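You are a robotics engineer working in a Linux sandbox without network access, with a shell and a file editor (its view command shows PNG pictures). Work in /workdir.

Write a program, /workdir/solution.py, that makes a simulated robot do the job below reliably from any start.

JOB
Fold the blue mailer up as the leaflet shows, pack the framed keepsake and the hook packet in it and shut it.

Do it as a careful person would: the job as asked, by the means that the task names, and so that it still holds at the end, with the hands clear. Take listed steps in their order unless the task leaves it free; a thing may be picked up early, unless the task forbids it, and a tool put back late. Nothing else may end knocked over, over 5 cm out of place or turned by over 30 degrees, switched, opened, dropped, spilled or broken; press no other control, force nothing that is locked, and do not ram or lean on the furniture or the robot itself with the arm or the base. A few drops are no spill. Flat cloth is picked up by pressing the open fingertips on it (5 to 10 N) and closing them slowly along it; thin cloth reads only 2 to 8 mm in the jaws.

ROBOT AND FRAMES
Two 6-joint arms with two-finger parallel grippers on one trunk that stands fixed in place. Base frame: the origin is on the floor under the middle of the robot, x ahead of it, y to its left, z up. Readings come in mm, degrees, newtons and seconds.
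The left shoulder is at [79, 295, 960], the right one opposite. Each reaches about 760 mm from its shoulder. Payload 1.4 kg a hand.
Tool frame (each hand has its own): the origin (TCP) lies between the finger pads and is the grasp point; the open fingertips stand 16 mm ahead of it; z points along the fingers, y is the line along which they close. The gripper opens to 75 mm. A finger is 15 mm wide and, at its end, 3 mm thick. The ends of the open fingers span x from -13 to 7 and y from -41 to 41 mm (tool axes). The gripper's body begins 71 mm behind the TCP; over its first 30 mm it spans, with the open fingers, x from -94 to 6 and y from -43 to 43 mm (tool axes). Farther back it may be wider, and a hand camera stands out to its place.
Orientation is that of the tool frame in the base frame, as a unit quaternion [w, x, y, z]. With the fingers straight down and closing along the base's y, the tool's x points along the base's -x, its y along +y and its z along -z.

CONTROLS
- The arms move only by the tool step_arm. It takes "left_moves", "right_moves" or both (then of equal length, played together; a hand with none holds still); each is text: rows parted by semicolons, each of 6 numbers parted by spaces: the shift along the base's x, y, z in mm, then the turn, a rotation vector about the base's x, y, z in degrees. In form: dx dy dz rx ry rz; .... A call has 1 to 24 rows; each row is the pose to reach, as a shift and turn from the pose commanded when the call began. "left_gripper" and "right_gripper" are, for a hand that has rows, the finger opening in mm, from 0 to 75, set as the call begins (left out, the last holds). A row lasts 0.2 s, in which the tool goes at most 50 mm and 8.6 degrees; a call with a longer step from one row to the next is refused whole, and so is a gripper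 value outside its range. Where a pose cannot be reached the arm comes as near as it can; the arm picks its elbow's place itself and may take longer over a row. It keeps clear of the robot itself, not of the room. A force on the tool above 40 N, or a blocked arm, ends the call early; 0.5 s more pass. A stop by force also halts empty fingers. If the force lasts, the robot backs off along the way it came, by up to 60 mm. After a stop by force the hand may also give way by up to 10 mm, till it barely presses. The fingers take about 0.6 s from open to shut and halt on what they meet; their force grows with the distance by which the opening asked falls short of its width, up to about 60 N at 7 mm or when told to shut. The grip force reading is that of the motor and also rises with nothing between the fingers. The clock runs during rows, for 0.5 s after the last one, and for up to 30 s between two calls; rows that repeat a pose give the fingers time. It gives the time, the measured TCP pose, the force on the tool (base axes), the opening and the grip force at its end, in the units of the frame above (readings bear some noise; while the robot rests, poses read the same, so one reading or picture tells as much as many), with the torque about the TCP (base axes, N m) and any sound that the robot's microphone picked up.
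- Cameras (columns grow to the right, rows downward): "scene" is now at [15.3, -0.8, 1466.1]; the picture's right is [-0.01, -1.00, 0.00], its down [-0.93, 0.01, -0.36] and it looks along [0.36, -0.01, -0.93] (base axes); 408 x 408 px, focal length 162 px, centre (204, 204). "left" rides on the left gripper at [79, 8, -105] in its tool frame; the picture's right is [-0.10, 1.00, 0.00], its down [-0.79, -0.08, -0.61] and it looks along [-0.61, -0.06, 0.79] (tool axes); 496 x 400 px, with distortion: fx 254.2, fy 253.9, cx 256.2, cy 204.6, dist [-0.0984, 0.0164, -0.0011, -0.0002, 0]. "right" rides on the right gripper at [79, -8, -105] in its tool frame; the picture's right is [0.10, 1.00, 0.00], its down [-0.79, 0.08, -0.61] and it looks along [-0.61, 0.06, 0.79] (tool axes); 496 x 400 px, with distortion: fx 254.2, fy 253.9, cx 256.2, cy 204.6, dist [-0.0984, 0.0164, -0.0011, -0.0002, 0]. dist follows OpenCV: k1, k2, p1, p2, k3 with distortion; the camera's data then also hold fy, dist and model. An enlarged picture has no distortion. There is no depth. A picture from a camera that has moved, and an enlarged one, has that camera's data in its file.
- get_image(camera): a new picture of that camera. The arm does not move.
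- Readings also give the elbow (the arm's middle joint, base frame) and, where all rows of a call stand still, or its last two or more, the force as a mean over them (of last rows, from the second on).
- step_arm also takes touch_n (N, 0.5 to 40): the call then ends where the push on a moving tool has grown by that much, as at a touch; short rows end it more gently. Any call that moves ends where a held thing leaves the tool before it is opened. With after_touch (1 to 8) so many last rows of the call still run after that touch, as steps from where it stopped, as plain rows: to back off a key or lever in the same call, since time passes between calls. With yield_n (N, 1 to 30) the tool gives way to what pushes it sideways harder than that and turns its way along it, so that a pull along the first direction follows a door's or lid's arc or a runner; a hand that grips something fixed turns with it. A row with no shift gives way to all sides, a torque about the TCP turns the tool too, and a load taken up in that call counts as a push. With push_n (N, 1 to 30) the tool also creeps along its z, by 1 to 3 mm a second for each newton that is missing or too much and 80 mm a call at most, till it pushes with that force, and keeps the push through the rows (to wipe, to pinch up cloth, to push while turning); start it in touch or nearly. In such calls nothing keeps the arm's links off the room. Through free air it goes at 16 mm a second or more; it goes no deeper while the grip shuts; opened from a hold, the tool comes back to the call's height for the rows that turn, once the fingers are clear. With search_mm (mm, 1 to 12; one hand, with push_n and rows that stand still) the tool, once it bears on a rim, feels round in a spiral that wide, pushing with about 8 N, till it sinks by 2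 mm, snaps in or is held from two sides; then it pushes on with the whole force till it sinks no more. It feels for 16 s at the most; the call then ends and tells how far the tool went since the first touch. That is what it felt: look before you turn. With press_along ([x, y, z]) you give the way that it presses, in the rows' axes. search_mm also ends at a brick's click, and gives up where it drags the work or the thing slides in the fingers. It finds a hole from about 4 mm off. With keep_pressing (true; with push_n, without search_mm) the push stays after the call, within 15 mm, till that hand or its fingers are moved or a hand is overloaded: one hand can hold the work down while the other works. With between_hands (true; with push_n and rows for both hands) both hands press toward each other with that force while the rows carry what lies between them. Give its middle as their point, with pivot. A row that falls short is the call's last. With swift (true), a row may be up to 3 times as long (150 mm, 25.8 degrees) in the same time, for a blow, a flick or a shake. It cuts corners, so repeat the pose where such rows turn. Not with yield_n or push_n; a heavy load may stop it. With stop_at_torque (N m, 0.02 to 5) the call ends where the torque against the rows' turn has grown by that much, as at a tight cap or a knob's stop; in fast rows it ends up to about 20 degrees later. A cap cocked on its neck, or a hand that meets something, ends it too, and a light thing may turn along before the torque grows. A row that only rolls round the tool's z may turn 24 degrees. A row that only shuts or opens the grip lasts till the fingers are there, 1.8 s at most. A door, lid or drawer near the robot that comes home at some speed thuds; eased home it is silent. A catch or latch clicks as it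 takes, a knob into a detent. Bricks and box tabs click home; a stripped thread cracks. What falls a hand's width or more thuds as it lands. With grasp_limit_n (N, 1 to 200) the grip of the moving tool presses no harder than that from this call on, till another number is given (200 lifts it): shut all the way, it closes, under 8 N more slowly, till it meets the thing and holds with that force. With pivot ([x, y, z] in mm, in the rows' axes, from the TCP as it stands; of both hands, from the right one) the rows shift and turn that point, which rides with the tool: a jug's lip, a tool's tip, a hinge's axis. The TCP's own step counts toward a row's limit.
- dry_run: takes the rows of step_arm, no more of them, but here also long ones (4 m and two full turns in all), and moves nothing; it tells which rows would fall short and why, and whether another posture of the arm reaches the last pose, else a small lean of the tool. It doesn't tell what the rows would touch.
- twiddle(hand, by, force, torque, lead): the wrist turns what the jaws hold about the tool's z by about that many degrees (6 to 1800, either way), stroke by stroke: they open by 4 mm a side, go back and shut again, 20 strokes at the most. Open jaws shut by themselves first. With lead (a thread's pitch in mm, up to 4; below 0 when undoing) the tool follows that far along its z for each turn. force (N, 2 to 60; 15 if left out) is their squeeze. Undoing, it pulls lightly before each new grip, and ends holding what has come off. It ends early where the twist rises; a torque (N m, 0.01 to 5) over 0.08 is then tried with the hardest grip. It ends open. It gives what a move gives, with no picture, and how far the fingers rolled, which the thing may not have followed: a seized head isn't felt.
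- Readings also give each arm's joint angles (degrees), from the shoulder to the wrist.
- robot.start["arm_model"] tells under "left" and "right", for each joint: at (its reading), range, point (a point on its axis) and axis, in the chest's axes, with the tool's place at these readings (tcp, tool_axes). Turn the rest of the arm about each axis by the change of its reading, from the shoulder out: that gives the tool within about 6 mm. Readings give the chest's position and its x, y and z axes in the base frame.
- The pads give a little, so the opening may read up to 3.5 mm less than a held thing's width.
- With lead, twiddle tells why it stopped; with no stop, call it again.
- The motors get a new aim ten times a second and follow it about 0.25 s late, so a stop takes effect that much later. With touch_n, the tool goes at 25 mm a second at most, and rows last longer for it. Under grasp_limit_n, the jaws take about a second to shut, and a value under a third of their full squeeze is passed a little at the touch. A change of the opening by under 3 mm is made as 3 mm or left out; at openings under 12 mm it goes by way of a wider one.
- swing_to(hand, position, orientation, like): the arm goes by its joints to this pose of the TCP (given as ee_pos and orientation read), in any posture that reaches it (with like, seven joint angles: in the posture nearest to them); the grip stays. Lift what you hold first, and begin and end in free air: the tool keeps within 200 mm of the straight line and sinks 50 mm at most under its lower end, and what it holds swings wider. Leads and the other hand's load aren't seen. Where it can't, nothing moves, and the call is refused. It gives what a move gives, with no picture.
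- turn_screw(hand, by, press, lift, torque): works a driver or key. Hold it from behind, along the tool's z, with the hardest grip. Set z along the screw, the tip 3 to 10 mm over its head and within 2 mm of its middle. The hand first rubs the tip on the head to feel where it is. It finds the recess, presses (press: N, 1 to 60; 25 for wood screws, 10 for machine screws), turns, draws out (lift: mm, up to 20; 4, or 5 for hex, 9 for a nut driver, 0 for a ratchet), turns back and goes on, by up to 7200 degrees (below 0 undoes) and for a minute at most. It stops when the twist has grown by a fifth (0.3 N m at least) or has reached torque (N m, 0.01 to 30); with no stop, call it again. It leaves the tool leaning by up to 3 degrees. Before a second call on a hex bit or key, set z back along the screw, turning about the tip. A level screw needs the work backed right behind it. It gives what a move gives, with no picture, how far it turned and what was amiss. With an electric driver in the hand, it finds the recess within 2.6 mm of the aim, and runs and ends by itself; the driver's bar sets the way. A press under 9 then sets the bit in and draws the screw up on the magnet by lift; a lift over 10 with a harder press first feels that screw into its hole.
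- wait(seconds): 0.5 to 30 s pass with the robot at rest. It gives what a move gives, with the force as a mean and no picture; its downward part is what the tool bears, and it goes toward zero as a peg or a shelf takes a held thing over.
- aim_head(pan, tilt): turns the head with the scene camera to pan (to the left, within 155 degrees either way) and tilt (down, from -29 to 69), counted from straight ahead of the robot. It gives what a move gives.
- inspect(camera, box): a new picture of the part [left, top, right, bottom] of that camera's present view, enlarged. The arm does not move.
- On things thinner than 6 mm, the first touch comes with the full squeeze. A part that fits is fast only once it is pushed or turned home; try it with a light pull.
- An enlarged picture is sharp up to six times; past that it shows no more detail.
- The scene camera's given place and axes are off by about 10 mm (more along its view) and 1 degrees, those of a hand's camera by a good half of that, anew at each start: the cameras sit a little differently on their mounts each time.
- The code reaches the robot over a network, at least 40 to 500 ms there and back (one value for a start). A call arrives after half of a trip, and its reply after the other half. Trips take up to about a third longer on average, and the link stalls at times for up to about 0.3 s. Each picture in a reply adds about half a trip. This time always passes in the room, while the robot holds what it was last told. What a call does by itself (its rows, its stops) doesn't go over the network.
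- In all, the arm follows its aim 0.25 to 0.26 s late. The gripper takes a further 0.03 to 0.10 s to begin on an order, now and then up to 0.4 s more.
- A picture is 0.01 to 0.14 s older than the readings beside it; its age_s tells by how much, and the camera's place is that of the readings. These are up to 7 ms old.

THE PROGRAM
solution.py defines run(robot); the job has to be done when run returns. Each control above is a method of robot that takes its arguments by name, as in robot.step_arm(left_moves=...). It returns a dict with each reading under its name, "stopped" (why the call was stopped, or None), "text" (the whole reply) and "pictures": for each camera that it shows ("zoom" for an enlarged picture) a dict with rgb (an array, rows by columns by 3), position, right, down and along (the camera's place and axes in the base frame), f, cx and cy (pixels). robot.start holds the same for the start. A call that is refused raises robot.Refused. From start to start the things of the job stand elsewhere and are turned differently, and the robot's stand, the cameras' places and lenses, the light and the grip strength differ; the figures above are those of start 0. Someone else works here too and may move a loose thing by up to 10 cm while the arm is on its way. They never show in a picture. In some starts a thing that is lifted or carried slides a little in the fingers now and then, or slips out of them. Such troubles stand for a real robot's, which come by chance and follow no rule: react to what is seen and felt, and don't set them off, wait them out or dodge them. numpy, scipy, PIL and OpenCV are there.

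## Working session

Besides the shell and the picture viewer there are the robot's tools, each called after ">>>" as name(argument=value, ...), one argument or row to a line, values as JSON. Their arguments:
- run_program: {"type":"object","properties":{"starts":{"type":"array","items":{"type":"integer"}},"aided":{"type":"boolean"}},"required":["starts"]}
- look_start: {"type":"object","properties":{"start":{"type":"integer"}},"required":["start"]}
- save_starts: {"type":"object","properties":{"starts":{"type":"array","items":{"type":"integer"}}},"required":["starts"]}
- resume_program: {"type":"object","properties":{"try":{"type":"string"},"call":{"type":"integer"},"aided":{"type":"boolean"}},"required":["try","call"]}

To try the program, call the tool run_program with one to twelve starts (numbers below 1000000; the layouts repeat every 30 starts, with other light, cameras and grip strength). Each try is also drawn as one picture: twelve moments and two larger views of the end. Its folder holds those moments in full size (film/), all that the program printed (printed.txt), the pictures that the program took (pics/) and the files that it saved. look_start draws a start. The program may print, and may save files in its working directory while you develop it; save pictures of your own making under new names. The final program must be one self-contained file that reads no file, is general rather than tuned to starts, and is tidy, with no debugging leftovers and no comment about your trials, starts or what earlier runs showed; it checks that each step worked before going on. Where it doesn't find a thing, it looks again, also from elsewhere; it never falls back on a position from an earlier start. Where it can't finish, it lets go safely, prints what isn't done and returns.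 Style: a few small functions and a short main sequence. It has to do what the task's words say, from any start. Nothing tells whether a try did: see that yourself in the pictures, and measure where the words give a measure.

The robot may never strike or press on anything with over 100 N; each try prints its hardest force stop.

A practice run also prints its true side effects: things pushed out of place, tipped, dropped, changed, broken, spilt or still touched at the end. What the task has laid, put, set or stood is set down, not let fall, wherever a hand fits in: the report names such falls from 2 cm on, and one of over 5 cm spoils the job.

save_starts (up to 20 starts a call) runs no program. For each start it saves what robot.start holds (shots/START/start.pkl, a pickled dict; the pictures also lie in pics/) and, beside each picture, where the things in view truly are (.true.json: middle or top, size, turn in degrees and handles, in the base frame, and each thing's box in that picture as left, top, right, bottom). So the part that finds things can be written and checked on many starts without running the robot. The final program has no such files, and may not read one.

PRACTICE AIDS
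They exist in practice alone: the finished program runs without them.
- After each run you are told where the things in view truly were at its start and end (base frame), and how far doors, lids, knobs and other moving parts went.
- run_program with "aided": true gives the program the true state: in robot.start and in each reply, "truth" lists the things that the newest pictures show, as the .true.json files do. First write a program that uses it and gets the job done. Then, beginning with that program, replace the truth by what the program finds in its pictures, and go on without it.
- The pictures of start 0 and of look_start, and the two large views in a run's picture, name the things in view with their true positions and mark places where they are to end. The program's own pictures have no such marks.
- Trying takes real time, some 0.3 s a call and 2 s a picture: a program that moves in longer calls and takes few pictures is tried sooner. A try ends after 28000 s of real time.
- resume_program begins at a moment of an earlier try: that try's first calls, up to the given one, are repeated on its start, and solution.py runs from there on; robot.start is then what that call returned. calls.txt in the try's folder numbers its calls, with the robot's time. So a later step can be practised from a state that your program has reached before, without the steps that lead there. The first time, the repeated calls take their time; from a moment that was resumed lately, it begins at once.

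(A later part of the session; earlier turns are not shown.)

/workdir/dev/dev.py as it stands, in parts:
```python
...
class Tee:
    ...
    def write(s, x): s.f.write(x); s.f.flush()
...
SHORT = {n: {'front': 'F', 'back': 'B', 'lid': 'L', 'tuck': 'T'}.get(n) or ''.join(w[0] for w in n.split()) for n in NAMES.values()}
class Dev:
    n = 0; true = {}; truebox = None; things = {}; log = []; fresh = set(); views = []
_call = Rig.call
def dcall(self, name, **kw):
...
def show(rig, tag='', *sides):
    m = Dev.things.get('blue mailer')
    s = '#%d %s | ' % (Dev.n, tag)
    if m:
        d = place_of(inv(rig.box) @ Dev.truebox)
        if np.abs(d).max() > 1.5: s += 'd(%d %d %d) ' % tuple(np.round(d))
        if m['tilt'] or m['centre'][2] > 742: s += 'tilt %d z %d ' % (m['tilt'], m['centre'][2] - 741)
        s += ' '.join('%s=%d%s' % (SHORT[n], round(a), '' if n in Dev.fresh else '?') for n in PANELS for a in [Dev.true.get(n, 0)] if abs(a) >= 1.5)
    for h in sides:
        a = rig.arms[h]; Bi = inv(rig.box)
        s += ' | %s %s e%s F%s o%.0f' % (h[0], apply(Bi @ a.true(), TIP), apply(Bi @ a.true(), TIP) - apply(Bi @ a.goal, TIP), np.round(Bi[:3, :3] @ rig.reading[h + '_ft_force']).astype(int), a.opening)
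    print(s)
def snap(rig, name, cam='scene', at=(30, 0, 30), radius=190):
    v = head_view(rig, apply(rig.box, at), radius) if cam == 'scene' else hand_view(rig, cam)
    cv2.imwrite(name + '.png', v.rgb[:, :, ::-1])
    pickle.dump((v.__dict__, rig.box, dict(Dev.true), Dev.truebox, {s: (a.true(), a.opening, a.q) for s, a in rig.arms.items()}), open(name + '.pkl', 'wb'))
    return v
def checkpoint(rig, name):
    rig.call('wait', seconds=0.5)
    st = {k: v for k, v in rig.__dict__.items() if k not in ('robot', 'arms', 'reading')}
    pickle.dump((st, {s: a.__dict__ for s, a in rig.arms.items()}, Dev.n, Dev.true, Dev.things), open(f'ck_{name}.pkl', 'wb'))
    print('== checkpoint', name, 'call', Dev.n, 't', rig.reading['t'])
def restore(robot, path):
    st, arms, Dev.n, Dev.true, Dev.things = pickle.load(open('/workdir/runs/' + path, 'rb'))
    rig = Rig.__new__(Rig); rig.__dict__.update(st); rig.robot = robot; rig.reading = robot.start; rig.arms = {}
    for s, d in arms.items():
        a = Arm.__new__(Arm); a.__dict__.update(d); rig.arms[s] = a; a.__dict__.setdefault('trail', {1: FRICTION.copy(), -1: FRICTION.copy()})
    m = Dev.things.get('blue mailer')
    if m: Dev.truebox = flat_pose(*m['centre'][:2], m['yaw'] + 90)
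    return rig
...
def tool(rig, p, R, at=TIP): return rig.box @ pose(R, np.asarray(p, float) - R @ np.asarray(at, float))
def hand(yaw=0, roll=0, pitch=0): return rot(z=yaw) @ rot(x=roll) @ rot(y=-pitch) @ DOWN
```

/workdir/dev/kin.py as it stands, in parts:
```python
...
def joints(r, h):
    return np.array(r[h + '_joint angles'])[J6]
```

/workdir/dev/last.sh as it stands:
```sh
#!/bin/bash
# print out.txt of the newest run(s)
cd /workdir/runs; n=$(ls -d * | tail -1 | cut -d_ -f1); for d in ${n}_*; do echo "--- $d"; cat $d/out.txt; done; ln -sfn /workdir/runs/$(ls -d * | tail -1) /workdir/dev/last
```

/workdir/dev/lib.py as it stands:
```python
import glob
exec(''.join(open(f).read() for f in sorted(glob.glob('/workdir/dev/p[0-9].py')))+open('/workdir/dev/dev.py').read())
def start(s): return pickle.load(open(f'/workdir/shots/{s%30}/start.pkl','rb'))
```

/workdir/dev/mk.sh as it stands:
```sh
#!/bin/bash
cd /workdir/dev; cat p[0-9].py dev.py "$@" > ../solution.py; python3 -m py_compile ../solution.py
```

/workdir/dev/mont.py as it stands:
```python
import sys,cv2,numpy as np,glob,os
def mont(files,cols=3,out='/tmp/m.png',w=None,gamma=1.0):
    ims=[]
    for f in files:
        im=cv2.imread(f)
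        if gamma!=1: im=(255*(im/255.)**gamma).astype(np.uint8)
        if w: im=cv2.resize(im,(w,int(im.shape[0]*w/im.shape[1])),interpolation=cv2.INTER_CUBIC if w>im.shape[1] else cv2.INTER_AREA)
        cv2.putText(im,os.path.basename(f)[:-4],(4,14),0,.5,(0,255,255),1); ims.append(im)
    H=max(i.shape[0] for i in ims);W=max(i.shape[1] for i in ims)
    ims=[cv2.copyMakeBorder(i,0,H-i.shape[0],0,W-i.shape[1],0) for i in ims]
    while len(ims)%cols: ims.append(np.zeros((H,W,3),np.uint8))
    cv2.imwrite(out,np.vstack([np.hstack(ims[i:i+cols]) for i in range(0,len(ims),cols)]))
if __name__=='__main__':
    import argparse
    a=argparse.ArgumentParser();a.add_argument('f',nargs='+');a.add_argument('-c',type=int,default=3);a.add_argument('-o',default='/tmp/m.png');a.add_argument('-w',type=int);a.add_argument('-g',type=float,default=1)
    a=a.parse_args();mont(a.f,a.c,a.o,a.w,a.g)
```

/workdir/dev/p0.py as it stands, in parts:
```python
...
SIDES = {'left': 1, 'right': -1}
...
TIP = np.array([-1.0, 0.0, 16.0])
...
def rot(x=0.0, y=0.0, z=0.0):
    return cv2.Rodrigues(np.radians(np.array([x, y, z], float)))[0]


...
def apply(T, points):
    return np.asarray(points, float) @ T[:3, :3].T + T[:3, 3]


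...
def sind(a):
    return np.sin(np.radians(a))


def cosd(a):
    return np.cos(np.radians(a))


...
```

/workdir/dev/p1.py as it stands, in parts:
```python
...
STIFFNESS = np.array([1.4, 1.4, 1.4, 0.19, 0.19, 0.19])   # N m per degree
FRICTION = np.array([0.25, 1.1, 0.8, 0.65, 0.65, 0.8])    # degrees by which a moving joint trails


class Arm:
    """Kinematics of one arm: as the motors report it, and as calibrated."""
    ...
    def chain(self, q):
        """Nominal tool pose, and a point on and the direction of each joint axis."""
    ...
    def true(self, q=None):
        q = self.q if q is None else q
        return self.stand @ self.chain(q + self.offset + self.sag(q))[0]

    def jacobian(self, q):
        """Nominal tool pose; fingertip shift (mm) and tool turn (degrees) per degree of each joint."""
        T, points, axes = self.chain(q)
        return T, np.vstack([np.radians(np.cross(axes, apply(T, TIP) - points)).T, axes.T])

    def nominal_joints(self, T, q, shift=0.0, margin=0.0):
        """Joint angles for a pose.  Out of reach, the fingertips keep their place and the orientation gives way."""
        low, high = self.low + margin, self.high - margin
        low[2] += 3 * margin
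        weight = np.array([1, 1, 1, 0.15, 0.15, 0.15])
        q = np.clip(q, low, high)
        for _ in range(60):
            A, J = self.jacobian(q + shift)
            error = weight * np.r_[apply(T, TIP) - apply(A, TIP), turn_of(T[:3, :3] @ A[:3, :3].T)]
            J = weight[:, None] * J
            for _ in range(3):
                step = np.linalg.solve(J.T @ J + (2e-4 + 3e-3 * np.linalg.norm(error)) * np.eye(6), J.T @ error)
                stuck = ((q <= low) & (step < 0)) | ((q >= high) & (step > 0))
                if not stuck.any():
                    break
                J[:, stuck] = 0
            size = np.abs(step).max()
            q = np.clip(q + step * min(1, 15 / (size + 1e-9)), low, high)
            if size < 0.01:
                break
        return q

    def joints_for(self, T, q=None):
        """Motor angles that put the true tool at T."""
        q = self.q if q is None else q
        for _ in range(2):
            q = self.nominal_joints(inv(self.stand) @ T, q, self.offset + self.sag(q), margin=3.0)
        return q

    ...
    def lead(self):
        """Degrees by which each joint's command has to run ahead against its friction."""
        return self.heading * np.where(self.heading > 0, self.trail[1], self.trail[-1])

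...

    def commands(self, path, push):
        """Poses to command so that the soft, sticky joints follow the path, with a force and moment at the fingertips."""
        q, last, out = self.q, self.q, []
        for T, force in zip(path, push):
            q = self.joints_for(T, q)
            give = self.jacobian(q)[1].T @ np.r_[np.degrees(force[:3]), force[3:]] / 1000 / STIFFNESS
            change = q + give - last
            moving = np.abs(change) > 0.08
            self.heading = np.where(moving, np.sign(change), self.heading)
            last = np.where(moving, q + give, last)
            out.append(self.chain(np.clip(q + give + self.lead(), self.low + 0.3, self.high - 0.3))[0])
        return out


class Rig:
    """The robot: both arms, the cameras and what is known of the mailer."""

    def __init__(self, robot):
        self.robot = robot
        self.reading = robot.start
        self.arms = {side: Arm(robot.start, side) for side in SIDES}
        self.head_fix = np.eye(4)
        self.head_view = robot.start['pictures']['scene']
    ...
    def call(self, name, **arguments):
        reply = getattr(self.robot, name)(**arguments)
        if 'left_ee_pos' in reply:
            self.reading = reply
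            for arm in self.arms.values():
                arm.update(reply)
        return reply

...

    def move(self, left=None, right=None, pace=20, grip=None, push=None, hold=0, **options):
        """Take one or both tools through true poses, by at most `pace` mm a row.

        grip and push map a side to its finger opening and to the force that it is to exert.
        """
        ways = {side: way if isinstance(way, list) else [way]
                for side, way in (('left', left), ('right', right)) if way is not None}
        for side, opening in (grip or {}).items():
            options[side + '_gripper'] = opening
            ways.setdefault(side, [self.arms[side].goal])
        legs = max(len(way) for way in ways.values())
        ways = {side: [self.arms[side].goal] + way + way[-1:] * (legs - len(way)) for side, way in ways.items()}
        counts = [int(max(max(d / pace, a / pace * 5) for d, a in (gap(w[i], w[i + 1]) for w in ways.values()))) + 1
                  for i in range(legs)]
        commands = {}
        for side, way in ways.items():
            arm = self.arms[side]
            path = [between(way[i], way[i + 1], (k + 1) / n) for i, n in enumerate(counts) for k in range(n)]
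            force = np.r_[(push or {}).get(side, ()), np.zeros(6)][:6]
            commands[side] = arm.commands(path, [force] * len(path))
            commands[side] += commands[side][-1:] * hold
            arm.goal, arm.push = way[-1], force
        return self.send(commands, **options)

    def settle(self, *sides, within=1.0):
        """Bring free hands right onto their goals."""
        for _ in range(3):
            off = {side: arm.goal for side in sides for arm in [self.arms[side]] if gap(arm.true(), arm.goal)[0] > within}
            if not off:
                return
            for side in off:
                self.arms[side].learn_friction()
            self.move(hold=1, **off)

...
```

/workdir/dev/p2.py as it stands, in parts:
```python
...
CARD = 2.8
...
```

```bash
cd /workdir/dev; python3 - <<'E'
exec(open('/workdir/dev/lib.py').read())
np.set_printoptions(precision=2)
st=start(6); arms={s:Arm(st,s) for s in SIDES}
for run in ('009','016'):
  log=pickle.load(open(f'/workdir/runs/{run}_start6/log.pkl','rb')); last={}
  for n,name,kw,r,A in log:
    for s in SIDES:
        q,c,g=A[s]
        if name=='step_arm' and s+'_moves' in kw and s in last and (run=='016' and n in(65,66,67,77,78,79,80,81,82,92,93) or run=='009' and s=='right'):
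            qc=arms[s].nominal_joints(c,q); print(n,s[0],'q',q.round(0),'dq',(q-last[s]).round(0),'trail',qc-q, kw[s+'_moves'].count(';')+1)
        last[s]=q
E
```

```text
2 r q [-40.  10. 105.  60.  90. -20.] dq [-44.  -3.   9. -10.   1. -23.] trail [-0.33 -1.14  0.75 -0.84  0.45 -1.15] 13
35 r q [ 23.  38.  88.  36.  81. -64.] dq [ 63.  28. -17. -24.  -9. -43.] trail [-0.07  1.33 -1.01 -0.9  -0.79 -1.23] 18
38 r q [ 42.  40.  78.  54. 120. -35.] dq [18.  1. -9. 18. 39. 30.] trail [ 0.02  1.75 -1.82  1.96  2.56  1.9 ] 7
41 r q [ 61.  57.  50.  67. 126. -46.] dq [ 20.  17. -29.  13.   4. -12.] trail [-0.23  1.59 -1.41  1.59  1.64 -1.27] 5
44 r q [ 36.   5. 117.  40.  80.  11.] dq [-26. -52.  68. -29. -46.  57.] trail [-0.47 -1.21  0.99 -1.3  -1.53  1.03] 20
47 r q [ 60.  13. 129.  19. 107. -10.] dq [ 24.   7.  12. -19.  28. -21.] trail [ 0.36  0.97  0.24 -0.85  1.59 -1.35] 10
50 r q [48. 36. 88. 38. 79. 28.] dq [-11.  23. -42.  20. -29.  38.] trail [-0.36  1.69 -1.77  1.45 -1.37  1.14] 11
53 r q [19. 33. 91. 45. 79. 43.] dq [-29.  -3.   4.   7.  -0.  15.] trail [-0.19 -1.31  0.21  1.05 -0.79  0.8 ] 10
56 r q [ 29.  11. 133.  25.  52.  61.] dq [ 10. -22.  42. -20. -27.  17.] trail [ 0.27 -1.12  0.85 -2.37 -1.98  1.51] 6
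59 r q [40. 54. 46. 65. 77. 25.] dq [ 11.  43. -88.  42.  26. -36.] trail [ 0.33  1.57 -1.55  1.34  1.02 -1.06] 13
62 r q [-40.  10. 105.  60.  90. -20.] dq [-80. -45.  60.  -6.  13. -44.] trail [-0.16 -1.11  0.59 -0.4   0.64 -1.01] 24
78 r q [26. 35. 99. 43. 82. 27.] dq [ 66.  25.  -7. -17.  -8.  47.] trail [ 0.08  1.14 -0.85 -0.35 -0.86  1.02] 11
79 r q [ 25.  40. 101.  37.  82.  27.] dq [-0.  5.  3. -6. -0.  0.] trail [-0.12  1.13  0.59 -1.21 -0.6   0.82] 3
80 r q [ 26.  40. 102.  35.  82.  28.] dq [ 0.  1.  0. -1.  0.  0.] trail [ 0.11  1.2   0.51 -0.7  -0.72  0.51] 1
81 r q [25. 42. 99. 36. 82. 27.] dq [-1.  1. -3.  1. -0. -1.] trail [-0.18  1.49 -1.08  1.04 -0.71 -0.94] 1
82 r q [26. 43. 96. 38. 82. 28.] dq [ 1.  1. -2.  1.  0.  1.] trail [ 0.36  1.1  -0.3  -0.03 -0.64  0.87] 1
83 r q [ 27.  42. 100.  36.  82.  29.] dq [ 1. -1.  4. -1.  0.  1.] trail [ 0.42 -1.89  0.55 -1.31 -0.6   0.57] 1
84 r q [ 27.  41. 100.  37.  82.  29.] dq [-0. -1. -1.  0. -0. -0.] trail [ 0.43 -1.63 -0.64  0.49 -0.56 -0.76] 1
85 r q [ 35.  40. 105.  31.  83.  36.] dq [ 8. -1.  6. -5.  1.  8.] trail [ 0.13 -1.65  0.46 -0.75  0.76  1.27] 3
86 r q [ 35.  40. 106.  30.  83.  37.] dq [-0.  0.  0. -1.  0.  1.] trail [-0.15  1.97  0.68 -1.16  0.95  0.7 ] 1
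87 r q [ 35.  40. 106.  30.  83.  37.] dq [ 0.  0.  0. -0.  0. -0.] trail [ 0.08  2.92  1.1  -1.39  1.7  -0.94] 1
88 r q [ 35.  40. 106.  30.  83.  37.] dq [-0.  0.  0.  0.  0. -0.] trail [-0.15  4.37  1.85 -1.9   3.15 -1.09] 1
89 r q [35. 29. 98. 48. 83. 37.] dq [ -0. -11.  -8.  18.  -0.  -0.] trail [-0.25 -0.84 -0.83  1.13 -0.77 -0.76] 6
90 r q [-40.  10. 105.  60.  90. -19.] dq [-75. -19.   7.  12.   7. -56.] trail [ 0.23 -1.08  0.64  0.78  0.48 -1.32] 17
66 r q [ 56.  37. 107.  26.  87. -33.] dq [-0.  0. -1. -3. -0. -0.] trail [-0.35 -1.37 -0.56 -0.63 -0.4  -1.03] 2
67 r q [ 56.  37. 107.  28.  88. -33.] dq [-0. -0.  0.  2.  0. -0.] trail [-0.41 -1.48  0.48  0.23  0.54 -0.82] 2
77 r q [ 42.  48.  61.  85.  60. -46.] dq [ -1. -16.   0.   6.   1.   2.] trail [-0.31 -1.3   0.83  0.38 -0.42  0.74] 6
78 r q [-40.  10. 104.  60.  90. -20.] dq [-82. -38.  43. -25.  30.  25.] trail [-0.37 -1.15  0.95 -0.96  0.69  0.8 ] 24
79 l q [15. 50. 86. 16. 94. 18.] dq [ 55.  40. -19. -44.   4.  38.] trail [ 0.23  1.04  0.11 -2.49  0.61  0.49] 17
80 l q [15. 50. 85. 13. 94. 17.] dq [ 0. -0. -1. -3. -0. -1.] trail [ 0.17  1.   -0.76 -0.92  0.58 -0.44] 2
81 l q [15. 50. 85. 14. 94. 18.] dq [-0.  0. -0.  1. -0.  0.] trail [ 0.16  0.93 -0.32  0.54  0.62  0.48] 2
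82 l q [15. 50. 85. 14. 94. 18.] dq [ 0.  0.  0. -0. -0. -0.] trail [ 0.12  0.85  0.53 -1.    0.68  0.56] 2
92 l q [ 28.  59.  46.  58. 131.  15.] dq [ -0.  -6. -12.  18.  -2.  -0.] trail [ 0.05 -1.06 -2.    2.27 -0.69 -0.39] 6
93 l q [-40.  10. 104.  61.  91. -19.] dq [-69. -49.  58.   3. -40. -35.] trail [ 0.23 -0.87  0.9  -0.04 -1.61 -1.14] 18
```

```bash
cd /workdir/dev; python3 - <<'E'
s=open('p1.py').read()
s=s.replace("""# degrees by which a moving joint trails
""","""# degrees by which a moving joint trails
SLOWNESS = np.array([0, 0, 0, 0.6, 0.6, 0.6])             # rows by which a joint lags behind the others
""")
old=s[s.index("        q, last, out = self.q, self.q, []"):s.index("class Rig")]
new='''        joints, out = [self.q], []
        for T in path:
            joints.append(self.joints_for(T, joints[-1]))
        last = self.q
        for q, ahead, force in zip(joints[1:], joints[2:] + joints[-1:], push):
            give = self.jacobian(q)[1].T @ np.r_[np.degrees(force[:3]), force[3:]] / 1000 / STIFFNESS
            moving = np.abs(q - last) > 0.08
            self.heading, last = np.where(moving, np.sign(q - last), self.heading), np.where(moving, q, last)
            q = q + give + self.lead() + SLOWNESS * (ahead - q)
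            out.append(self.chain(np.clip(q, self.low + 0.3, self.high - 0.3))[0])
        return out


'''
s=s.replace(old,new)
s=s.replace('''            commands[side] = arm.commands(path, [force] * len(path))
''','''            commands[side] = arm.commands(path, np.linspace(arm.push, force, len(path) + 1)[1:] if ramp else [force] * len(path))
''').replace("push=None, hold=0, **options","push=None, hold=0, ramp=False, **options")
s=s.replace('''        for _ in range(3):
            off =''','''        self.call('wait', seconds=0.5)
        for _ in range(3):
            off =''').replace("self.move(hold=1, **off)","self.move(hold=2, **off)")
open('p1.py','w').write(s)
E
cat > e10.py <<'E'
def prise(rig,side,edge,yaw,pitch,s,N,F,tilts,w0=72):
    arm=rig.arms[side]; e=s*rot(z=yaw)[:,1]; B=rig.box[:3,:3]
    A=np.r_[edge,0]-e*(w0-5)+(0,0,CARD)
    P=lambda t,w,z=0:tool(rig,A+(0,0,z),hand(yaw,s*t,pitch),(4,-s*w/2,16))
    rig.move(**{side:[P(-2.5,w0,120),P(-2.5,w0,8)]},grip={side:w0},pace=40); show(rig,'above',side)
    rig.settle(side); show(rig,'settled',side)
    rig.move(**{side:P(-2.5,w0)},push={side:(0,0,-3)},pace=4); show(rig,'land',side)
    rig.move(**{side:P(-2.5,w0)},push={side:(0,0,-N)}); show(rig,'press',side)
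    rig.move(**{side:P(-2.5,w0-5)},push={side:(0,0,-N)},grip={side:0},grasp_limit_n=F,hold=5); show(rig,'squeeze %.0f'%rig.reading[side+'_finger_force'],side)
    for t in tilts:
        w=arm.opening
        f=np.array([0,0,-N]); m=np.cross(-B@e*w/2,f)
        rig.move(**{side:P(t,w)},push={side:np.r_[f,m]},pace=15); show(rig,'tilt %d ff %.0f'%(t,rig.reading[side+'_finger_force']),side)
        if arm.opening<30: break
    rig.move(**{side:P(t,w)},grip={side:75},grasp_limit_n=200,push={side:(0,0,-5)},hold=2); show(rig,'opened',side)
def main(robot):
    rig=restore(robot,'009_start6/ck_cal.pkl')
    H=lambda z:tool(rig,(15,60,z),hand(0,0,10),(4,0,16))
    rig.move(left=[H(120),H(8)],pace=40); rig.settle('left')
    rig.move(left=H(CARD),push={'left':(0,0,-3)}); rig.move(left=H(CARD),push={'left':(0,0,-18)}); show(rig,'hold','left')
    prise(rig,'right',(-121.5,-70),90,25,1,25,15,(10,30,42))
    P=lambda u,z,roll=-15:tool(rig,(u,-70,z),hand(90,roll,25),(4,25,16))
    rig.move(right=[P(-125,75,10),P(-135,30),P(-130,3)],grip={'right':50}); show(rig,'outside','right')
    arc=lambda a,r=48:P(-61.5-r*cosd(a)-2*sind(a),r*sind(a)-2*cosd(a)+1.4)
    rig.move(right=[P(-115,3),arc(15),arc(30),arc(45)],pace=8); show(rig,45,'right')
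    checkpoint(rig,'f45')
    for top,hold in ((60,0),(90,0),(90,10),(105,0),(120,0),(135,0)):
        rig.move(right=[arc(a) for a in range(45,top+1,15)],pace=12); show(rig,top,'right')
        if hold: rig.call('wait',seconds=hold); show(rig,'held','right')
        rig.move(right=[arc(a) for a in range(top,14,-15)],pace=20); show(rig,'rel')
        rig.call('wait',seconds=3); show(rig,'3s')
    rig.call('wait',seconds=20); show(rig,'20s'); snap(rig,'end')
E
./mk.sh e10.py
```

```text
(no output)
```

>>> resume_program(
  try="009_start6",
  call=64,
  aided=true,
)

```text
start 6: the program ran to its end; ended at 219 s after 41 calls; force stops 0; side effects: mailer is still touched; mailer front is still touched; picture: runs/017_start6/film.png
truly, at the start (base frame, mm): blue mailer middle [372.0, 51.0, 741.0], turned -91.0 degrees; framed keepsake middle [372.0, -333.0, 754.0], turned 138.0 degrees; blue mailer inside top [376.0, 51.0, 743.0], turned -91.0 degrees; hook packet middle [447.0, -260.0, 754.0], turned 129.0 degrees; goods board middle [404.0, -302.0, 743.0], turned 134.0 degrees; blue mailer right inner wall middle [369.0, -150.0, 741.0], turned to 0.0 degrees (shut 90.0, open 0.0); blue mailer front wall middle [280.0, 52.0, 741.0], turned to 0.0 degrees (shut 90.0, open 0.0); blue mailer right wall top middle [370.0, -117.0, 741.0], turned to 0.0 degrees (shut 90.0, open 0.0); blue mailer left front ear middle [283.0, 179.0, 741.0], turned to -0.0 degrees (shut 90.0, open 0.0); blue mailer right outer wall middle [370.0, -83.0, 741.0], turned to 0.0 degrees (shut 90.0, open 0.0); blue mailer right front ear middle [280.0, -75.0, 741.0], turned to -0.0 degrees (shut 90.0, open 0.0); blue mailer left outer wall middle [373.0, 185.0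, 741.0], turned to 0.0 degrees (shut 90.0, open 0.0); blue mailer right back ear middle [461.0, -78.0, 741.0], turned to 0.0 degrees (shut 90.0, open 0.0); blue mailer left wall top middle [374.0, 219.0, 741.0], turned to 0.0 degrees (shut 90.0, open 0.0); blue mailer back wall middle [464.0, 50.0, 741.0], turned to -0.0 degrees (shut 90.0, open 0.0); blue mailer left inner wall middle [374.0, 252.0, 741.0], turned to 0.0 degrees (shut 90.0, open 0.0)
truly, at the end (base frame, mm): blue mailer middle [380.0, 49.0, 741.0], turned -87.0 degrees; blue mailer inside top [384.0, 50.0, 743.0], turned -87.0 degrees; hook packet middle [448.0, -260.0, 754.0], turned 129.0 degrees; blue mailer right front ear middle [296.0, -83.0, 746.0], turned to -0.0 degrees (shut 90.0, open 0.0); blue mailer front wall middle [288.0, 44.0, 746.0], turned to 8.6 degrees (shut 90.0, open 0.0); blue mailer left outer wall middle [372.0, 183.0, 742.0], turned to 0.0 degrees (shut 90.0, open 0.0); blue mailer back wall middle [472.0, 54.0, 741.0], turned to 0.0 degrees (shut 90.0, open 0.0); blue mailer left back ear middle [463.0, 181.0, 742.0], turned to 0.0 degrees (shut 90.0, open 0.0); blue mailer left wall top middle [371.0, 217.0, 742.0], turned to -0.0 degrees (shut 90.0, open 0.0); blue mailer right outer wall middle [387.0, -84.0, 741.0], turned to -0.0 degrees (shut 90.0, open 0.0); blue mailer left front ear middle [283.0, 172.0, 746.0], turned to -0.0 degrees (shut 90.0, open 0.0); blue mailer left inner wall middle [369.0, 250.0, 742.0], turned to -0.0 degrees (shut 90.0, open 0.0); blue mailer right wall top middle [389.0, -118.0, 741.0], turned to -0.0 degrees (shut 90.0, open 0.0); blue mailer right inner wall middle [390.0, -152.0, 741.0], turned to 0.0 degrees (shut 90.0,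 open 0.0); blue mailer left lid wing middle [557.0, 174.0, 742.0], turned to 0.0 degrees (shut 90.0, open 0.0); blue mailer lid middle [562.0, 59.0, 741.0], turned to -0.0 degrees (shut 90.0, open 0.0)
truly, parts that move: blue mailer right inner wall turns from 90 (shut) to 0 (open) degrees: 0 at the start, 0 to 0 on the way, 0 at the end; blue mailer front wall turns from 90 (shut) to 0 (open) degrees: 0 at the start, 0 to 48.3 on the way, 8.6 at the end; blue mailer right wall top turns from 90 (shut) to 0 (open) degrees: 0 at the start, 0 to 0 on the way, -0 at the end; blue mailer left front ear turns from 90 (shut) to 0 (open) degrees: -0 at the start, -0 to -0 on the way, -0 at the end; blue mailer right outer wall turns from 90 (shut) to 0 (open) degrees: 0 at the start, 0 to 0 on the way, -0 at the end; blue mailer right front ear turns from 90 (shut) to 0 (open) degrees: -0 at the start, -0 to -0 on the way, -0 at the end; blue mailer left outer wall turns from 90 (shut) to 0 (open) degrees: 0 at the start, 0 to 0 on the way, 0 at the end; blue mailer right back ear turns from 90 (shut) to 0 (open) degrees: 0 at the start, 0 to 0 on the way, 0 at the end
```

```bash
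cd /workdir/dev; ./last.sh
```

```text
--- 017_start6
#71 hold | d(2 -4 -1)  | l [18.4 61.4  2.1] e[-1.5  1.4 -1.6] F[ 4 -2 14] o75
#72 above | d(2 -4 -1)  | r [-95.7 -71.8   8.9] e[-5.1 -6.3 -2.5] F[1 0 2] o72
#74 settled | d(2 -4 -1)  | r [-90.3 -65.5  11.6] e[0.2 0.  0.3] F[-3 -4  2] o72
#75 land | d(2 -4 -1)  | r [-92.9 -68.3   4.9] e[-2.4 -2.8  1.6] F[-2 -3 10] o72
#76 press | d(2 -4 -1)  | r [-96.4 -76.6  -3.2] e[ -5.8 -11.1  -6.6] F[-3 -1 27] o72
#77 squeeze 15 | d(2 -4 -1)  | r [-89.7 -72.7   1.7] e[-1.6 -7.2 -1.7] F[-5  0 20] o65
#78 tilt 10 ff 12 | d(2 -4 -1) F=16 | r [-91.5 -75.1   5.8] e[-5.3 -9.6 -4.8] F[-3  0 27] o65
#79 tilt 30 ff 9 | d(2 -4 -1) F=38 | r [-81.  -70.1  20.3] e[ 0.5 -4.6 -0.5] F[-1 -3 29] o63
#80 tilt 42 ff 17 | d(2 -4 -1) F=48 | r [-78.5 -69.9  24.1] e[-2.1 -4.4 -1.2] F[-2 -1 26] o57
#81 opened | d(2 -4 -1) F=18 | r [-83.9 -68.5  33.2] e[-7.5 -3.   7.8] F[4 3 5] o74
#82 outside | d(2 -4 -1) F=18 | r [-110.4  -64.9   10.4] e[-4.   0.6 -1.1] F[-1  1  3] o50
#83 45 | d(2 -4 -1) F=32 | r [-85.7 -67.5  34.4] e[-12.4  -2.1  -8.1] F[-3  1 -6] o51
== checkpoint f45 call 84 t 139.2
#85 60 | d(2 -4 -1) F=38 | r [-81.5 -67.9  40.2] e[-17.8  -2.5 -10.3] F[-3  2 -6] o51
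#86 rel | d(2 -4 -1) F=17
#87 3s | d(2 -4 -1) F=17
#88 90 | d(7 -6 2) F=44 | r [-69.  -75.6  42.4] e[-29.1 -10.2 -15.5] F[-9 -3  0] o51
#89 rel | d(7 -6 2) F=21
#90 3s | d(7 -6 2) F=21
#91 90 | d(8 -6 2) F=38 | r [-71.7 -70.4  44.7] e[-31.8  -5.  -13.2] F[-10  -3   1] o51
#92 held | d(9 -6 3) F=38 | r [-70.7 -70.9  44.5] e[-30.8  -5.4 -13.4] F[-7 -4  1] o51
#93 rel | d(10 -6 3) F=9
#94 3s | d(10 -6 3) F=9
#95 105 | d(10 -6 3) F=15 | r [-29.3 -65.2  54.3] e[-1.9  0.2 -2.5] F[-4 -4  1] o50
#96 rel | d(10 -6 3) F=9
#97 3s | d(10 -6 3) F=9
#98 120 | d(10 -6 3) F=15 | r [-17.7 -65.4  50.5] e[-2.1  0.  -2. ] F[-4 -3  2] o50
#99 rel | d(10 -6 3) F=9
#100 3s | d(10 -6 3) F=9
#101 135 | d(10 -6 3) F=15 | r [ -8.1 -67.5  43.6] e[-2.7 -2.1 -1.7] F[-5 -3  2] o50
#102 rel | d(10 -6 3) F=9
#103 3s | d(10 -6 3) F=9
#104 20s | d(10 -6 3) F=9
real 204 s
```

```bash
cd /workdir/dev; python3 - <<'E'
s=open('p1.py').read()
s=s.replace('''    def commands(self, path, push):''','''    def lack(self):
        """The further force at the fingertips that would bring them to their goal."""
        J = self.jacobian(self.q)[1][:3]
        softness = np.degrees(J / STIFFNESS @ J.T) / 1000
        return np.linalg.solve(softness + 0.3 * np.eye(3), apply(self.goal, TIP) - apply(self.true(), TIP))

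    def commands(self, path, push):''')
s=s.replace("np.linspace(arm.push, force, len(path) + 1)[1:] if ramp else [force] * len(path))","np.linspace(np.r_[arm.push, 0, 0, 0][:6], force, len(path) + 1)[1:])").replace("hold=0, ramp=False,","hold=0, rows=1,")
s=s.replace("""                  for i in range(legs)]
""","""                  for i in range(legs)]
        counts[-1] += max(0, rows - sum(counts))
""")
s=s.replace('''    def settle(self''','''    def force_through(self, side, way, forces=None, most=12, **options):
        """Follow a way against a load: at each pose, push harder by what the fingertips have fallen short."""
        arm, extra = self.arms[side], np.zeros(3)
        for T, force in zip(way, np.zeros((len(way), 3)) if forces is None else forces):
            self.move(push={side: force + extra}, hold=1, **{side: T}, **options)
            extra += 0.8 * arm.lack()
            extra *= min(1, most / np.linalg.norm(extra))

    def settle(self''')
open('p1.py','w').write(s)
s=open('dev.py').read()
s=s.replace("""np.round(Bi[:3, :3] @ rig.reading[h + '_ft_force']).astype(int), a.opening)""","""np.round(Bi[:3, :3] @ rig.reading[h + '_ft_force']).astype(int), a.opening)
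        if np.abs(a.push[:3]).max() > .5: s += ' p%s' % np.round(Bi[:3, :3] @ a.push[:3]).astype(int)""")
s=s.replace("class Dev:\n","class Dev:\n    trace = ()\n")
s+='''_move = Rig.move
def dmove(self, *a, **kw):
    r = _move(self, *a, **kw)
    if Dev.trace: show(self, '.', *Dev.trace)
    return r
Rig.move = dmove
'''
open('dev.py','w').write(s)
E
cat > e11.py <<'E'
def main(robot):
    rig=restore(robot,'017_start6/ck_f45.pkl'); B=rig.box[:3,:3]
    P=lambda u,z,roll=-15:tool(rig,(u,-70,z),hand(90,roll,25),(4,25,16))
    arc=lambda a,r=46:P(-61.5-r*cosd(a)-2*sind(a),r*sind(a)-2*cosd(a)+1.4)
    last=30
    for top in (60,90,105,120,135,150):
        A=list(range(last+15,top+1,15))+[top]
        Dev.trace=('right',) if top in (60,90) else ()
        rig.force_through('right',[arc(a) for a in A],[6*B@(sind(a),0,cosd(a)) for a in A],pace=10)
        Dev.trace=(); show(rig,top,'right')
        last=max(top-60,15)
        rig.move(right=[arc(a) for a in range(top,last-1,-15)],pace=20); show(rig,'rel')
        if top==120: snap(rig,'s120')
        last+=15
    rig.call('wait',seconds=8); show(rig,'8s'); snap(rig,'end')
E
./mk.sh e11.py
```

```text
(no output)
```

>>> resume_program(
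  try="017_start6",
  call=84,
  aided=true,
)

```text
start 6: the program ran to its end; ended at 190 s after 37 calls; force stops 0; side effects: mailer is still touched; picture: runs/018_start6/film.png
truly, at the start (base frame, mm): blue mailer middle [372.0, 51.0, 741.0], turned -91.0 degrees; framed keepsake middle [372.0, -333.0, 754.0], turned 138.0 degrees; blue mailer inside top [376.0, 51.0, 743.0], turned -91.0 degrees; hook packet middle [447.0, -260.0, 754.0], turned 129.0 degrees; goods board middle [404.0, -302.0, 743.0], turned 134.0 degrees; blue mailer right inner wall middle [369.0, -150.0, 741.0], turned to 0.0 degrees (shut 90.0, open 0.0); blue mailer front wall middle [280.0, 52.0, 741.0], turned to 0.0 degrees (shut 90.0, open 0.0); blue mailer right wall top middle [370.0, -117.0, 741.0], turned to 0.0 degrees (shut 90.0, open 0.0); blue mailer left front ear middle [283.0, 179.0, 741.0], turned to -0.0 degrees (shut 90.0, open 0.0); blue mailer right outer wall middle [370.0, -83.0, 741.0], turned to 0.0 degrees (shut 90.0, open 0.0); blue mailer right front ear middle [280.0, -75.0, 741.0], turned to -0.0 degrees (shut 90.0, open 0.0); blue mailer left outer wall middle [373.0, 185.0, 741.0], turned to 0.0 degrees (shut 90.0, open 0.0); blue mailer right back ear middle [461.0, -78.0, 741.0], turned to 0.0 degrees (shut 90.0, open 0.0); blue mailer left wall top middle [374.0, 219.0, 741.0], turned to 0.0 degrees (shut 90.0, open 0.0); blue mailer back wall middle [464.0, 50.0, 741.0], turned to -0.0 degrees (shut 90.0, open 0.0); blue mailer left inner wall middle [374.0, 252.0, 741.0], turned to 0.0 degrees (shut 90.0, open 0.0)
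truly, at the end (base frame, mm): blue mailer middle [392.0, 50.0, 741.0], turned -83.0 degrees; framed keepsake middle [372.0, -333.0, 754.0], turned 138.0 degrees; blue mailer inside top [396.0, 51.0, 743.0], turned -83.0 degrees; blue mailer left outer wall middle [375.0, 183.0, 742.0], turned to 0.0 degrees (shut 90.0, open 0.0); blue mailer right front ear middle [321.0, -87.0, 755.0], turned to -0.0 degrees (shut 90.0, open 0.0); blue mailer front wall middle [304.0, 39.0, 755.0], turned to 26.5 degrees (shut 90.0, open 0.0); blue mailer back wall middle [484.0, 62.0, 741.0], turned to 0.0 degrees (shut 90.0, open 0.0); blue mailer left back ear middle [466.0, 188.0, 742.0], turned to 0.0 degrees (shut 90.0, open 0.0); blue mailer left wall top middle [371.0, 217.0, 742.0], turned to -0.0 degrees (shut 90.0, open 0.0); blue mailer left front ear middle [289.0, 165.0, 755.0], turned to -0.0 degrees (shut 90.0, open 0.0); blue mailer right outer wall middle [409.0, -83.0, 742.0], turned to 0.0 degrees (shut 90.0, open 0.0); blue mailer left inner wall middle [366.0, 250.0, 742.0], turned to -0.0 degrees (shut 90.0, open 0.0); blue mailer left lid wing middle [560.0, 187.0, 742.0], turned to 0.0 degrees (shut 90.0, open 0.0); blue mailer lid middle [573.0, 74.0, 741.0], turned to -0.0 degrees (shut 90.0, open 0.0); blue mailer right back ear middle [498.0, -64.0, 742.0], turned to 0.0 degrees (shut 90.0, open 0.0); blue mailer right lid wing middle [589.0, -40.0, 742.0], turned to 0.0 degrees (shut 90.0, open 0.0)
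truly, parts that move: blue mailer right inner wall turns from 90 (shut) to 0 (open) degrees: 0 at the start, 0 to 0 on the way, -0 at the end; blue mailer front wall turns from 90 (shut) to 0 (open) degrees: 0 at the start, 0 to 51.6 on the way, 26.5 at the end; blue mailer right wall top turns from 90 (shut) to 0 (open) degrees: 0 at the start, 0 to 0 on the way, -0 at the end; blue mailer left front ear turns from 90 (shut) to 0 (open) degrees: -0 at the start, -0 to -0 on the way, -0 at the end; blue mailer right outer wall turns from 90 (shut) to 0 (open) degrees: 0 at the start, 0 to 0 on the way, 0 at the end; blue mailer right front ear turns from 90 (shut) to 0 (open) degrees: -0 at the start, -0 to -0 on the way, -0 at the end; blue mailer left outer wall turns from 90 (shut) to 0 (open) degrees: 0 at the start, 0 to 0 on the way, 0 at the end; blue mailer right back ear turns from 90 (shut) to 0 (open) degrees: 0 at the start, 0 to 0 on the way, 0 at the end
```

```bash
cd /workdir/dev; ./last.sh
```

```text
--- 018_start6
#85 . | d(6 -4 1) F=41 | r [-72.9 -66.9  43.2] e[-1.1 -1.4  2.2] F[-6 -2 -3] o51 p[4 0 4]
#86 . | d(14 -4 3) F=49 | r [-56.2 -67.9  50.2] e[ 6.4 -2.4  1.5] F[-6 -4 -4] o51 p[6 1 1]
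#87 . | d(14 -4 3) F=50 | r [-57.  -66.9  50.4] e[ 5.6 -1.4  1.7] F[-4 -4 -4] o51 p[5 1 1]
#87 60 | d(14 -4 3) F=50 | r [-57.  -66.9  50.4] e[ 5.6 -1.4  1.7] F[-4 -4 -4] o51 p[5 1 1]
#88 rel | d(14 -4 3) F=24
#89 . | d(14 -4 3) F=44 | r [-60.9 -61.7  47.5] e[11.   3.7  6.5] F[-4 -1 -7] o51 p[4 0 4]
#90 . | d(15 -4 4) F=50 | r [-55.6 -62.7  52.1] e[7.  2.8 3.3] F[-2  1 -6] o51 p[4 0 3]
#91 . | d(16 -4 4) F=50 | r [-53.1 -67.1  52.3] e[-1.4 -1.6 -1.5] F[-7 -5  0] o51 p[4 0 1]
#92 . | d(19 -5 6) F=50 | r [-48.6 -69.3  50.3] e[-8.7 -3.8 -5.6] F[-10  -4   0] o51 p[4 0 0]
#93 . | d(21 -5 7) F=52 | r [-43.8 -70.8  51.4] e[-3.9 -5.3 -4.5] F[-10  -5   1] o51 p[5 0 1]
#93 90 | d(21 -5 7) F=52 | r [-43.8 -70.8  51.4] e[-3.9 -5.3 -4.5] F[-10  -5   1] o51 p[5 0 1]
#94 rel | d(22 -5 7) F=27
#99 105 | d(22 -5 7) F=27 | r [-29.6 -68.2  53.3] e[-1.7 -2.8 -1.6] F[-1  1 -3] o50 p[ 0 -1  1]
#100 rel | d(22 -5 7) F=27
#105 120 | d(22 -5 7) F=27 | r [-18.5 -65.8  50.5] e[-1.9 -0.3 -0.2] F[ 0  2 -3] o50 p[0 0 1]
#106 rel | d(22 -5 7) F=27
#112 135 | d(22 -5 7) F=27 | r [-10.7 -67.8  39.7] e[-4.  -2.3 -4.1] F[-1  1 -3] o50 p[-1 -1  1]
#113 rel | d(22 -5 7) F=27
#118 150 | d(22 -5 7) F=27 | r [ -3.  -66.8  32. ] e[-4.  -1.3 -2.6] F[ 1  2 -4] o50 p[-1 -1  2]
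#119 rel | d(22 -5 7) F=27
#120 8s | d(22 -5 7) F=26
real 86 s
```

```bash
cd /workdir/runs/018_start6; ls film; python3 ../../dev/mont.py film/0[2-5]* s120.png end.png -c 3 -w 420 -g 0.7
```

```text
00_97s.png
01_104s.png
02_110s.png
03_119s.png
04_127s.png
05_136s.png
06_153s.png
07_162s.png
08_170s.png
09_180s.png
10_190s.png
11_190s.png
```

View /tmp/m.png

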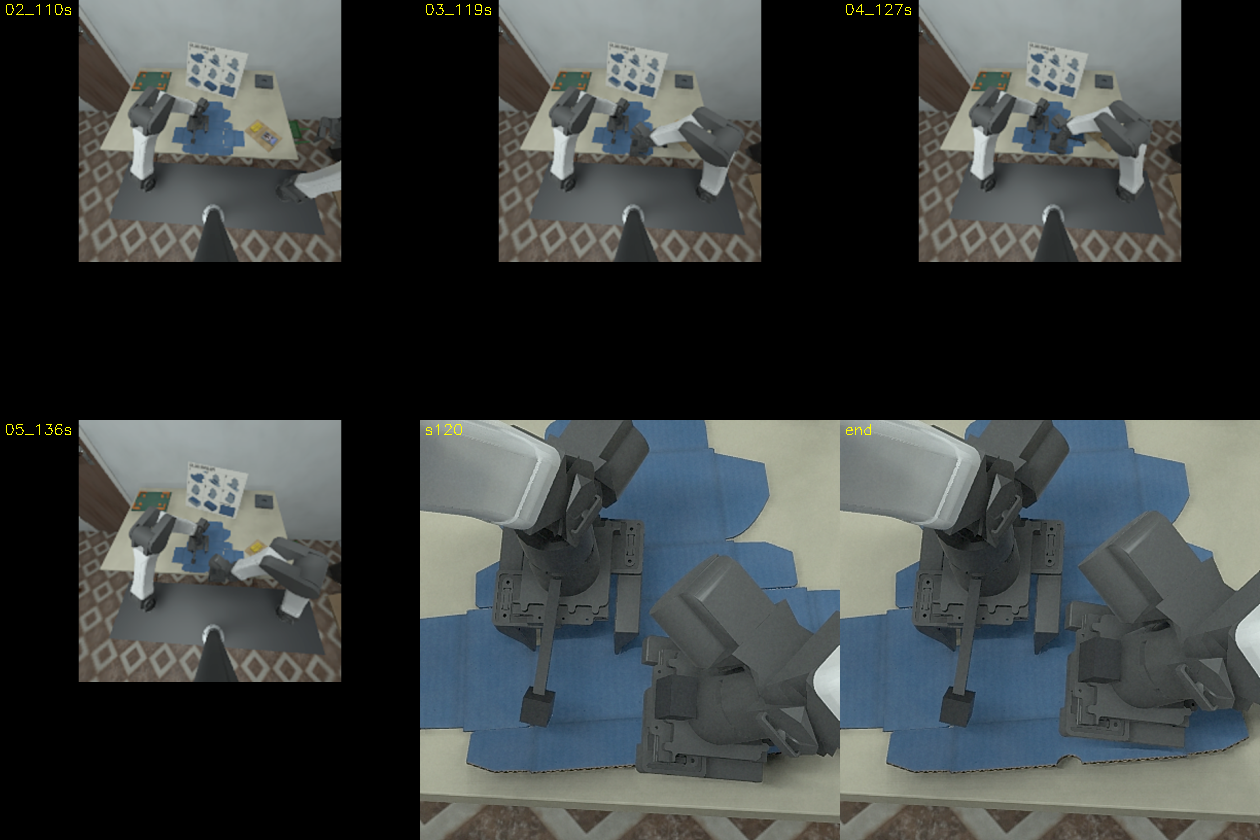

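```bash
cd /workdir/dev; cat > e12.py <<'E'
def main(robot):
    rig=restore(robot,'009_start6/ck_cal.pkl')
    side='right'; yaw=90; pitch=25; s=1; N=25; w0=73
    arm=rig.arms[side]; e=s*rot(z=yaw)[:,1]; B=rig.box[:3,:3]
    A=np.array([-54.0,-50,CARD])
    P=lambda t,w,z=0:tool(rig,A+(0,0,z),hand(yaw,s*t,pitch),(5,-s*w/2,16))
    def W(n,w): f=np.array([0,0,-n]); return {side:np.r_[f,np.cross(-B@e*w/2,f)]}
    rig.move(right=[P(-2.5,w0,120),P(-2.5,w0,8)],grip={side:w0},pace=40); rig.settle(side)
    rig.move(right=P(-2.5,w0,-1),push={side:(0,0,-3)},pace=4); show(rig,'land',side)
    rig.move(right=P(-2.5,w0),push={side:(0,0,-N)},rows=4); show(rig,'press',side)
    for k,tilts in enumerate(((10,30,50),(15,30,40),(15,30))):
        rig.move(right=P(0 if k else -2.5,w0-8),push=W(N,w0*(k>0)),grip={side:0},grasp_limit_n=18,hold=5); show(rig,'squeeze %.0f'%rig.reading[side+'_finger_force'],side)
        for t in tilts:
            w=arm.opening
            if w<20: break
            rig.move(right=P(t,w),push=W(N,w),pace=20); show(rig,'tilt %d ff %.0f'%(t,rig.reading[side+'_finger_force']),side)
        if arm.opening<20: break
        rig.move(right=P(t,w0),grip={side:w0},push=W(12,w0),hold=1); show(rig,'opened',side)
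        rig.move(right=P(0,w0),push=W(N,w0),pace=30); show(rig,'upright',side)
    snap(rig,'s0',at=(-60,0,30))
    A=np.array([-60.1,-50,15])
    Q=lambda t:tool(rig,np.array([-61.5+14*sind(t),-50,14*cosd(t)]),hand(yaw,t,pitch),(5,0,16))
    for t,hold in ((0,0),(0,25),(20,0),(35,0)):
        rig.move(right=Q(0),grip={side:0},grasp_limit_n=60,push={side:(0,0,-4)},hold=4)
        if t: rig.move(right=Q(t),push={side:(0,0,-4)},hold=2)
        show(rig,'pinch %d'%t,side)
        if hold: rig.call('wait',seconds=hold); show(rig,'held')
        if t: rig.move(right=Q(t-25),push={side:(0,0,-2)})
        rig.move(right=Q(0),grip={side:75},hold=4); show(rig,'rel')
    rig.call('wait',seconds=10); show(rig,'10s'); snap(rig,'s1',at=(-60,0,30))
E
./mk.sh e12.py
```

```text
(no output)
```

>>> resume_program(
  try="009_start6",
  call=64,
  aided=true,
)

```text
start 6: the program ran to its end; ended at 202 s after 38 calls; force stops 0; side effects: none; picture: runs/019_start6/film.png
truly, at the start (base frame, mm): blue mailer middle [372.0, 51.0, 741.0], turned -91.0 degrees; framed keepsake middle [372.0, -333.0, 754.0], turned 138.0 degrees; blue mailer inside top [376.0, 51.0, 743.0], turned -91.0 degrees; hook packet middle [447.0, -260.0, 754.0], turned 129.0 degrees; goods board middle [404.0, -302.0, 743.0], turned 134.0 degrees; blue mailer right inner wall middle [369.0, -150.0, 741.0], turned to 0.0 degrees (shut 90.0, open 0.0); blue mailer front wall middle [280.0, 52.0, 741.0], turned to 0.0 degrees (shut 90.0, open 0.0); blue mailer right wall top middle [370.0, -117.0, 741.0], turned to 0.0 degrees (shut 90.0, open 0.0); blue mailer left front ear middle [283.0, 179.0, 741.0], turned to -0.0 degrees (shut 90.0, open 0.0); blue mailer right outer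 wall middle [370.0, -83.0, 741.0], turned to 0.0 degrees (shut 90.0, open 0.0); blue mailer right front ear middle [280.0, -75.0, 741.0], turned to -0.0 degrees (shut 90.0, open 0.0); blue mailer left outer wall middle [373.0, 185.0, 741.0], turned to 0.0 degrees (shut 90.0, open 0.0); blue mailer right back ear middle [461.0, -78.0, 741.0], turned to 0.0 degrees (shut 90.0, open 0.0); blue mailer left wall top middle [374.0, 219.0, 741.0], turned to 0.0 degrees (shut 90.0, open 0.0); blue mailer back wall middle [464.0, 50.0, 741.0], turned to -0.0 degrees (shut 90.0, open 0.0); blue mailer left inner wall middle [374.0, 252.0, 741.0], turned to 0.0 degrees (shut 90.0, open 0.0)
truly, at the end (base frame, mm): blue mailer middle [385.0, 69.0, 742.0], turned -90.0 degrees; blue mailer inside top [389.0, 69.0, 743.0], turned -90.0 degrees; blue mailer right front ear middle [310.0, -58.0, 768.0], turned to -0.0 degrees (shut 90.0, open 0.0); blue mailer front wall middle [310.0, 70.0, 769.0], turned to 64.3 degrees (shut 90.0, open 0.0); blue mailer right outer wall middle [384.0, -65.0, 742.0], turned to 0.4 degrees (shut 90.0, open 0.0); blue mailer right wall top middle [384.0, -99.0, 742.0], turned to -0.0 degrees (shut 90.0, open 0.0); blue mailer right inner wall middle [384.0, -132.0, 742.0], turned to -0.0 degrees (shut 90.0, open 0.0); blue mailer right back ear middle [475.0, -59.0, 742.0], turned to 0.6 degrees (shut 90.0, open 0.0); blue mailer back wall middle [477.0, 69.0, 742.0], turned to 0.0 degrees (shut 90.0, open 0.0); blue mailer left front ear middle [311.0, 197.0, 768.0], turned to 0.0 degrees (shut 90.0, open 0.0); blue mailer left outer wall middle [386.0, 203.0, 742.0], turned to 0.0 degrees (shut 90.0, open 0.0); blue mailer left wall top middle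 [386.0, 237.0, 742.0], turned to 0.0 degrees (shut 90.0, open 0.0); blue mailer left back ear middle [476.0, 196.0, 742.0], turned to 0.1 degrees (shut 90.0, open 0.0); blue mailer right lid wing middle [568.0, -47.0, 742.0], turned to 0.5 degrees (shut 90.0, open 0.0); blue mailer lid middle [567.0, 68.0, 742.0], turned to -0.0 degrees (shut 90.0, open 0.0); blue mailer left inner wall middle [386.0, 270.0, 742.0], turned to 0.0 degrees (shut 90.0, open 0.0)
truly, parts that move: blue mailer right inner wall turns from 90 (shut) to 0 (open) degrees: 0 at the start, 0 to 0 on the way, -0 at the end; blue mailer front wall turns from 90 (shut) to 0 (open) degrees: 0 at the start, 0 to 122.5 on the way, 64.3 at the end; blue mailer right wall top turns from 90 (shut) to 0 (open) degrees: 0 at the start, 0 to 0 on the way, -0 at the end; blue mailer left front ear turns from 90 (shut) to 0 (open) degrees: -0 at the start, -0 to -0 on the way, 0 at the end; blue mailer right outer wall turns from 90 (shut) to 0 (open) degrees: 0 at the start, 0 to 0.6 on the way, 0.4 at the end; blue mailer right front ear turns from 90 (shut) to 0 (open) degrees: -0 at the start, -0 to -0 on the way, -0 at the end; blue mailer left outer wall turns from 90 (shut) to 0 (open) degrees: 0 at the start, 0 to 0.1 on the way, 0 at the end; blue mailer right back ear turns from 90 (shut) to 0 (open) degrees: 0 at the start, 0 to 0.6 on the way, 0.6 at the end
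```

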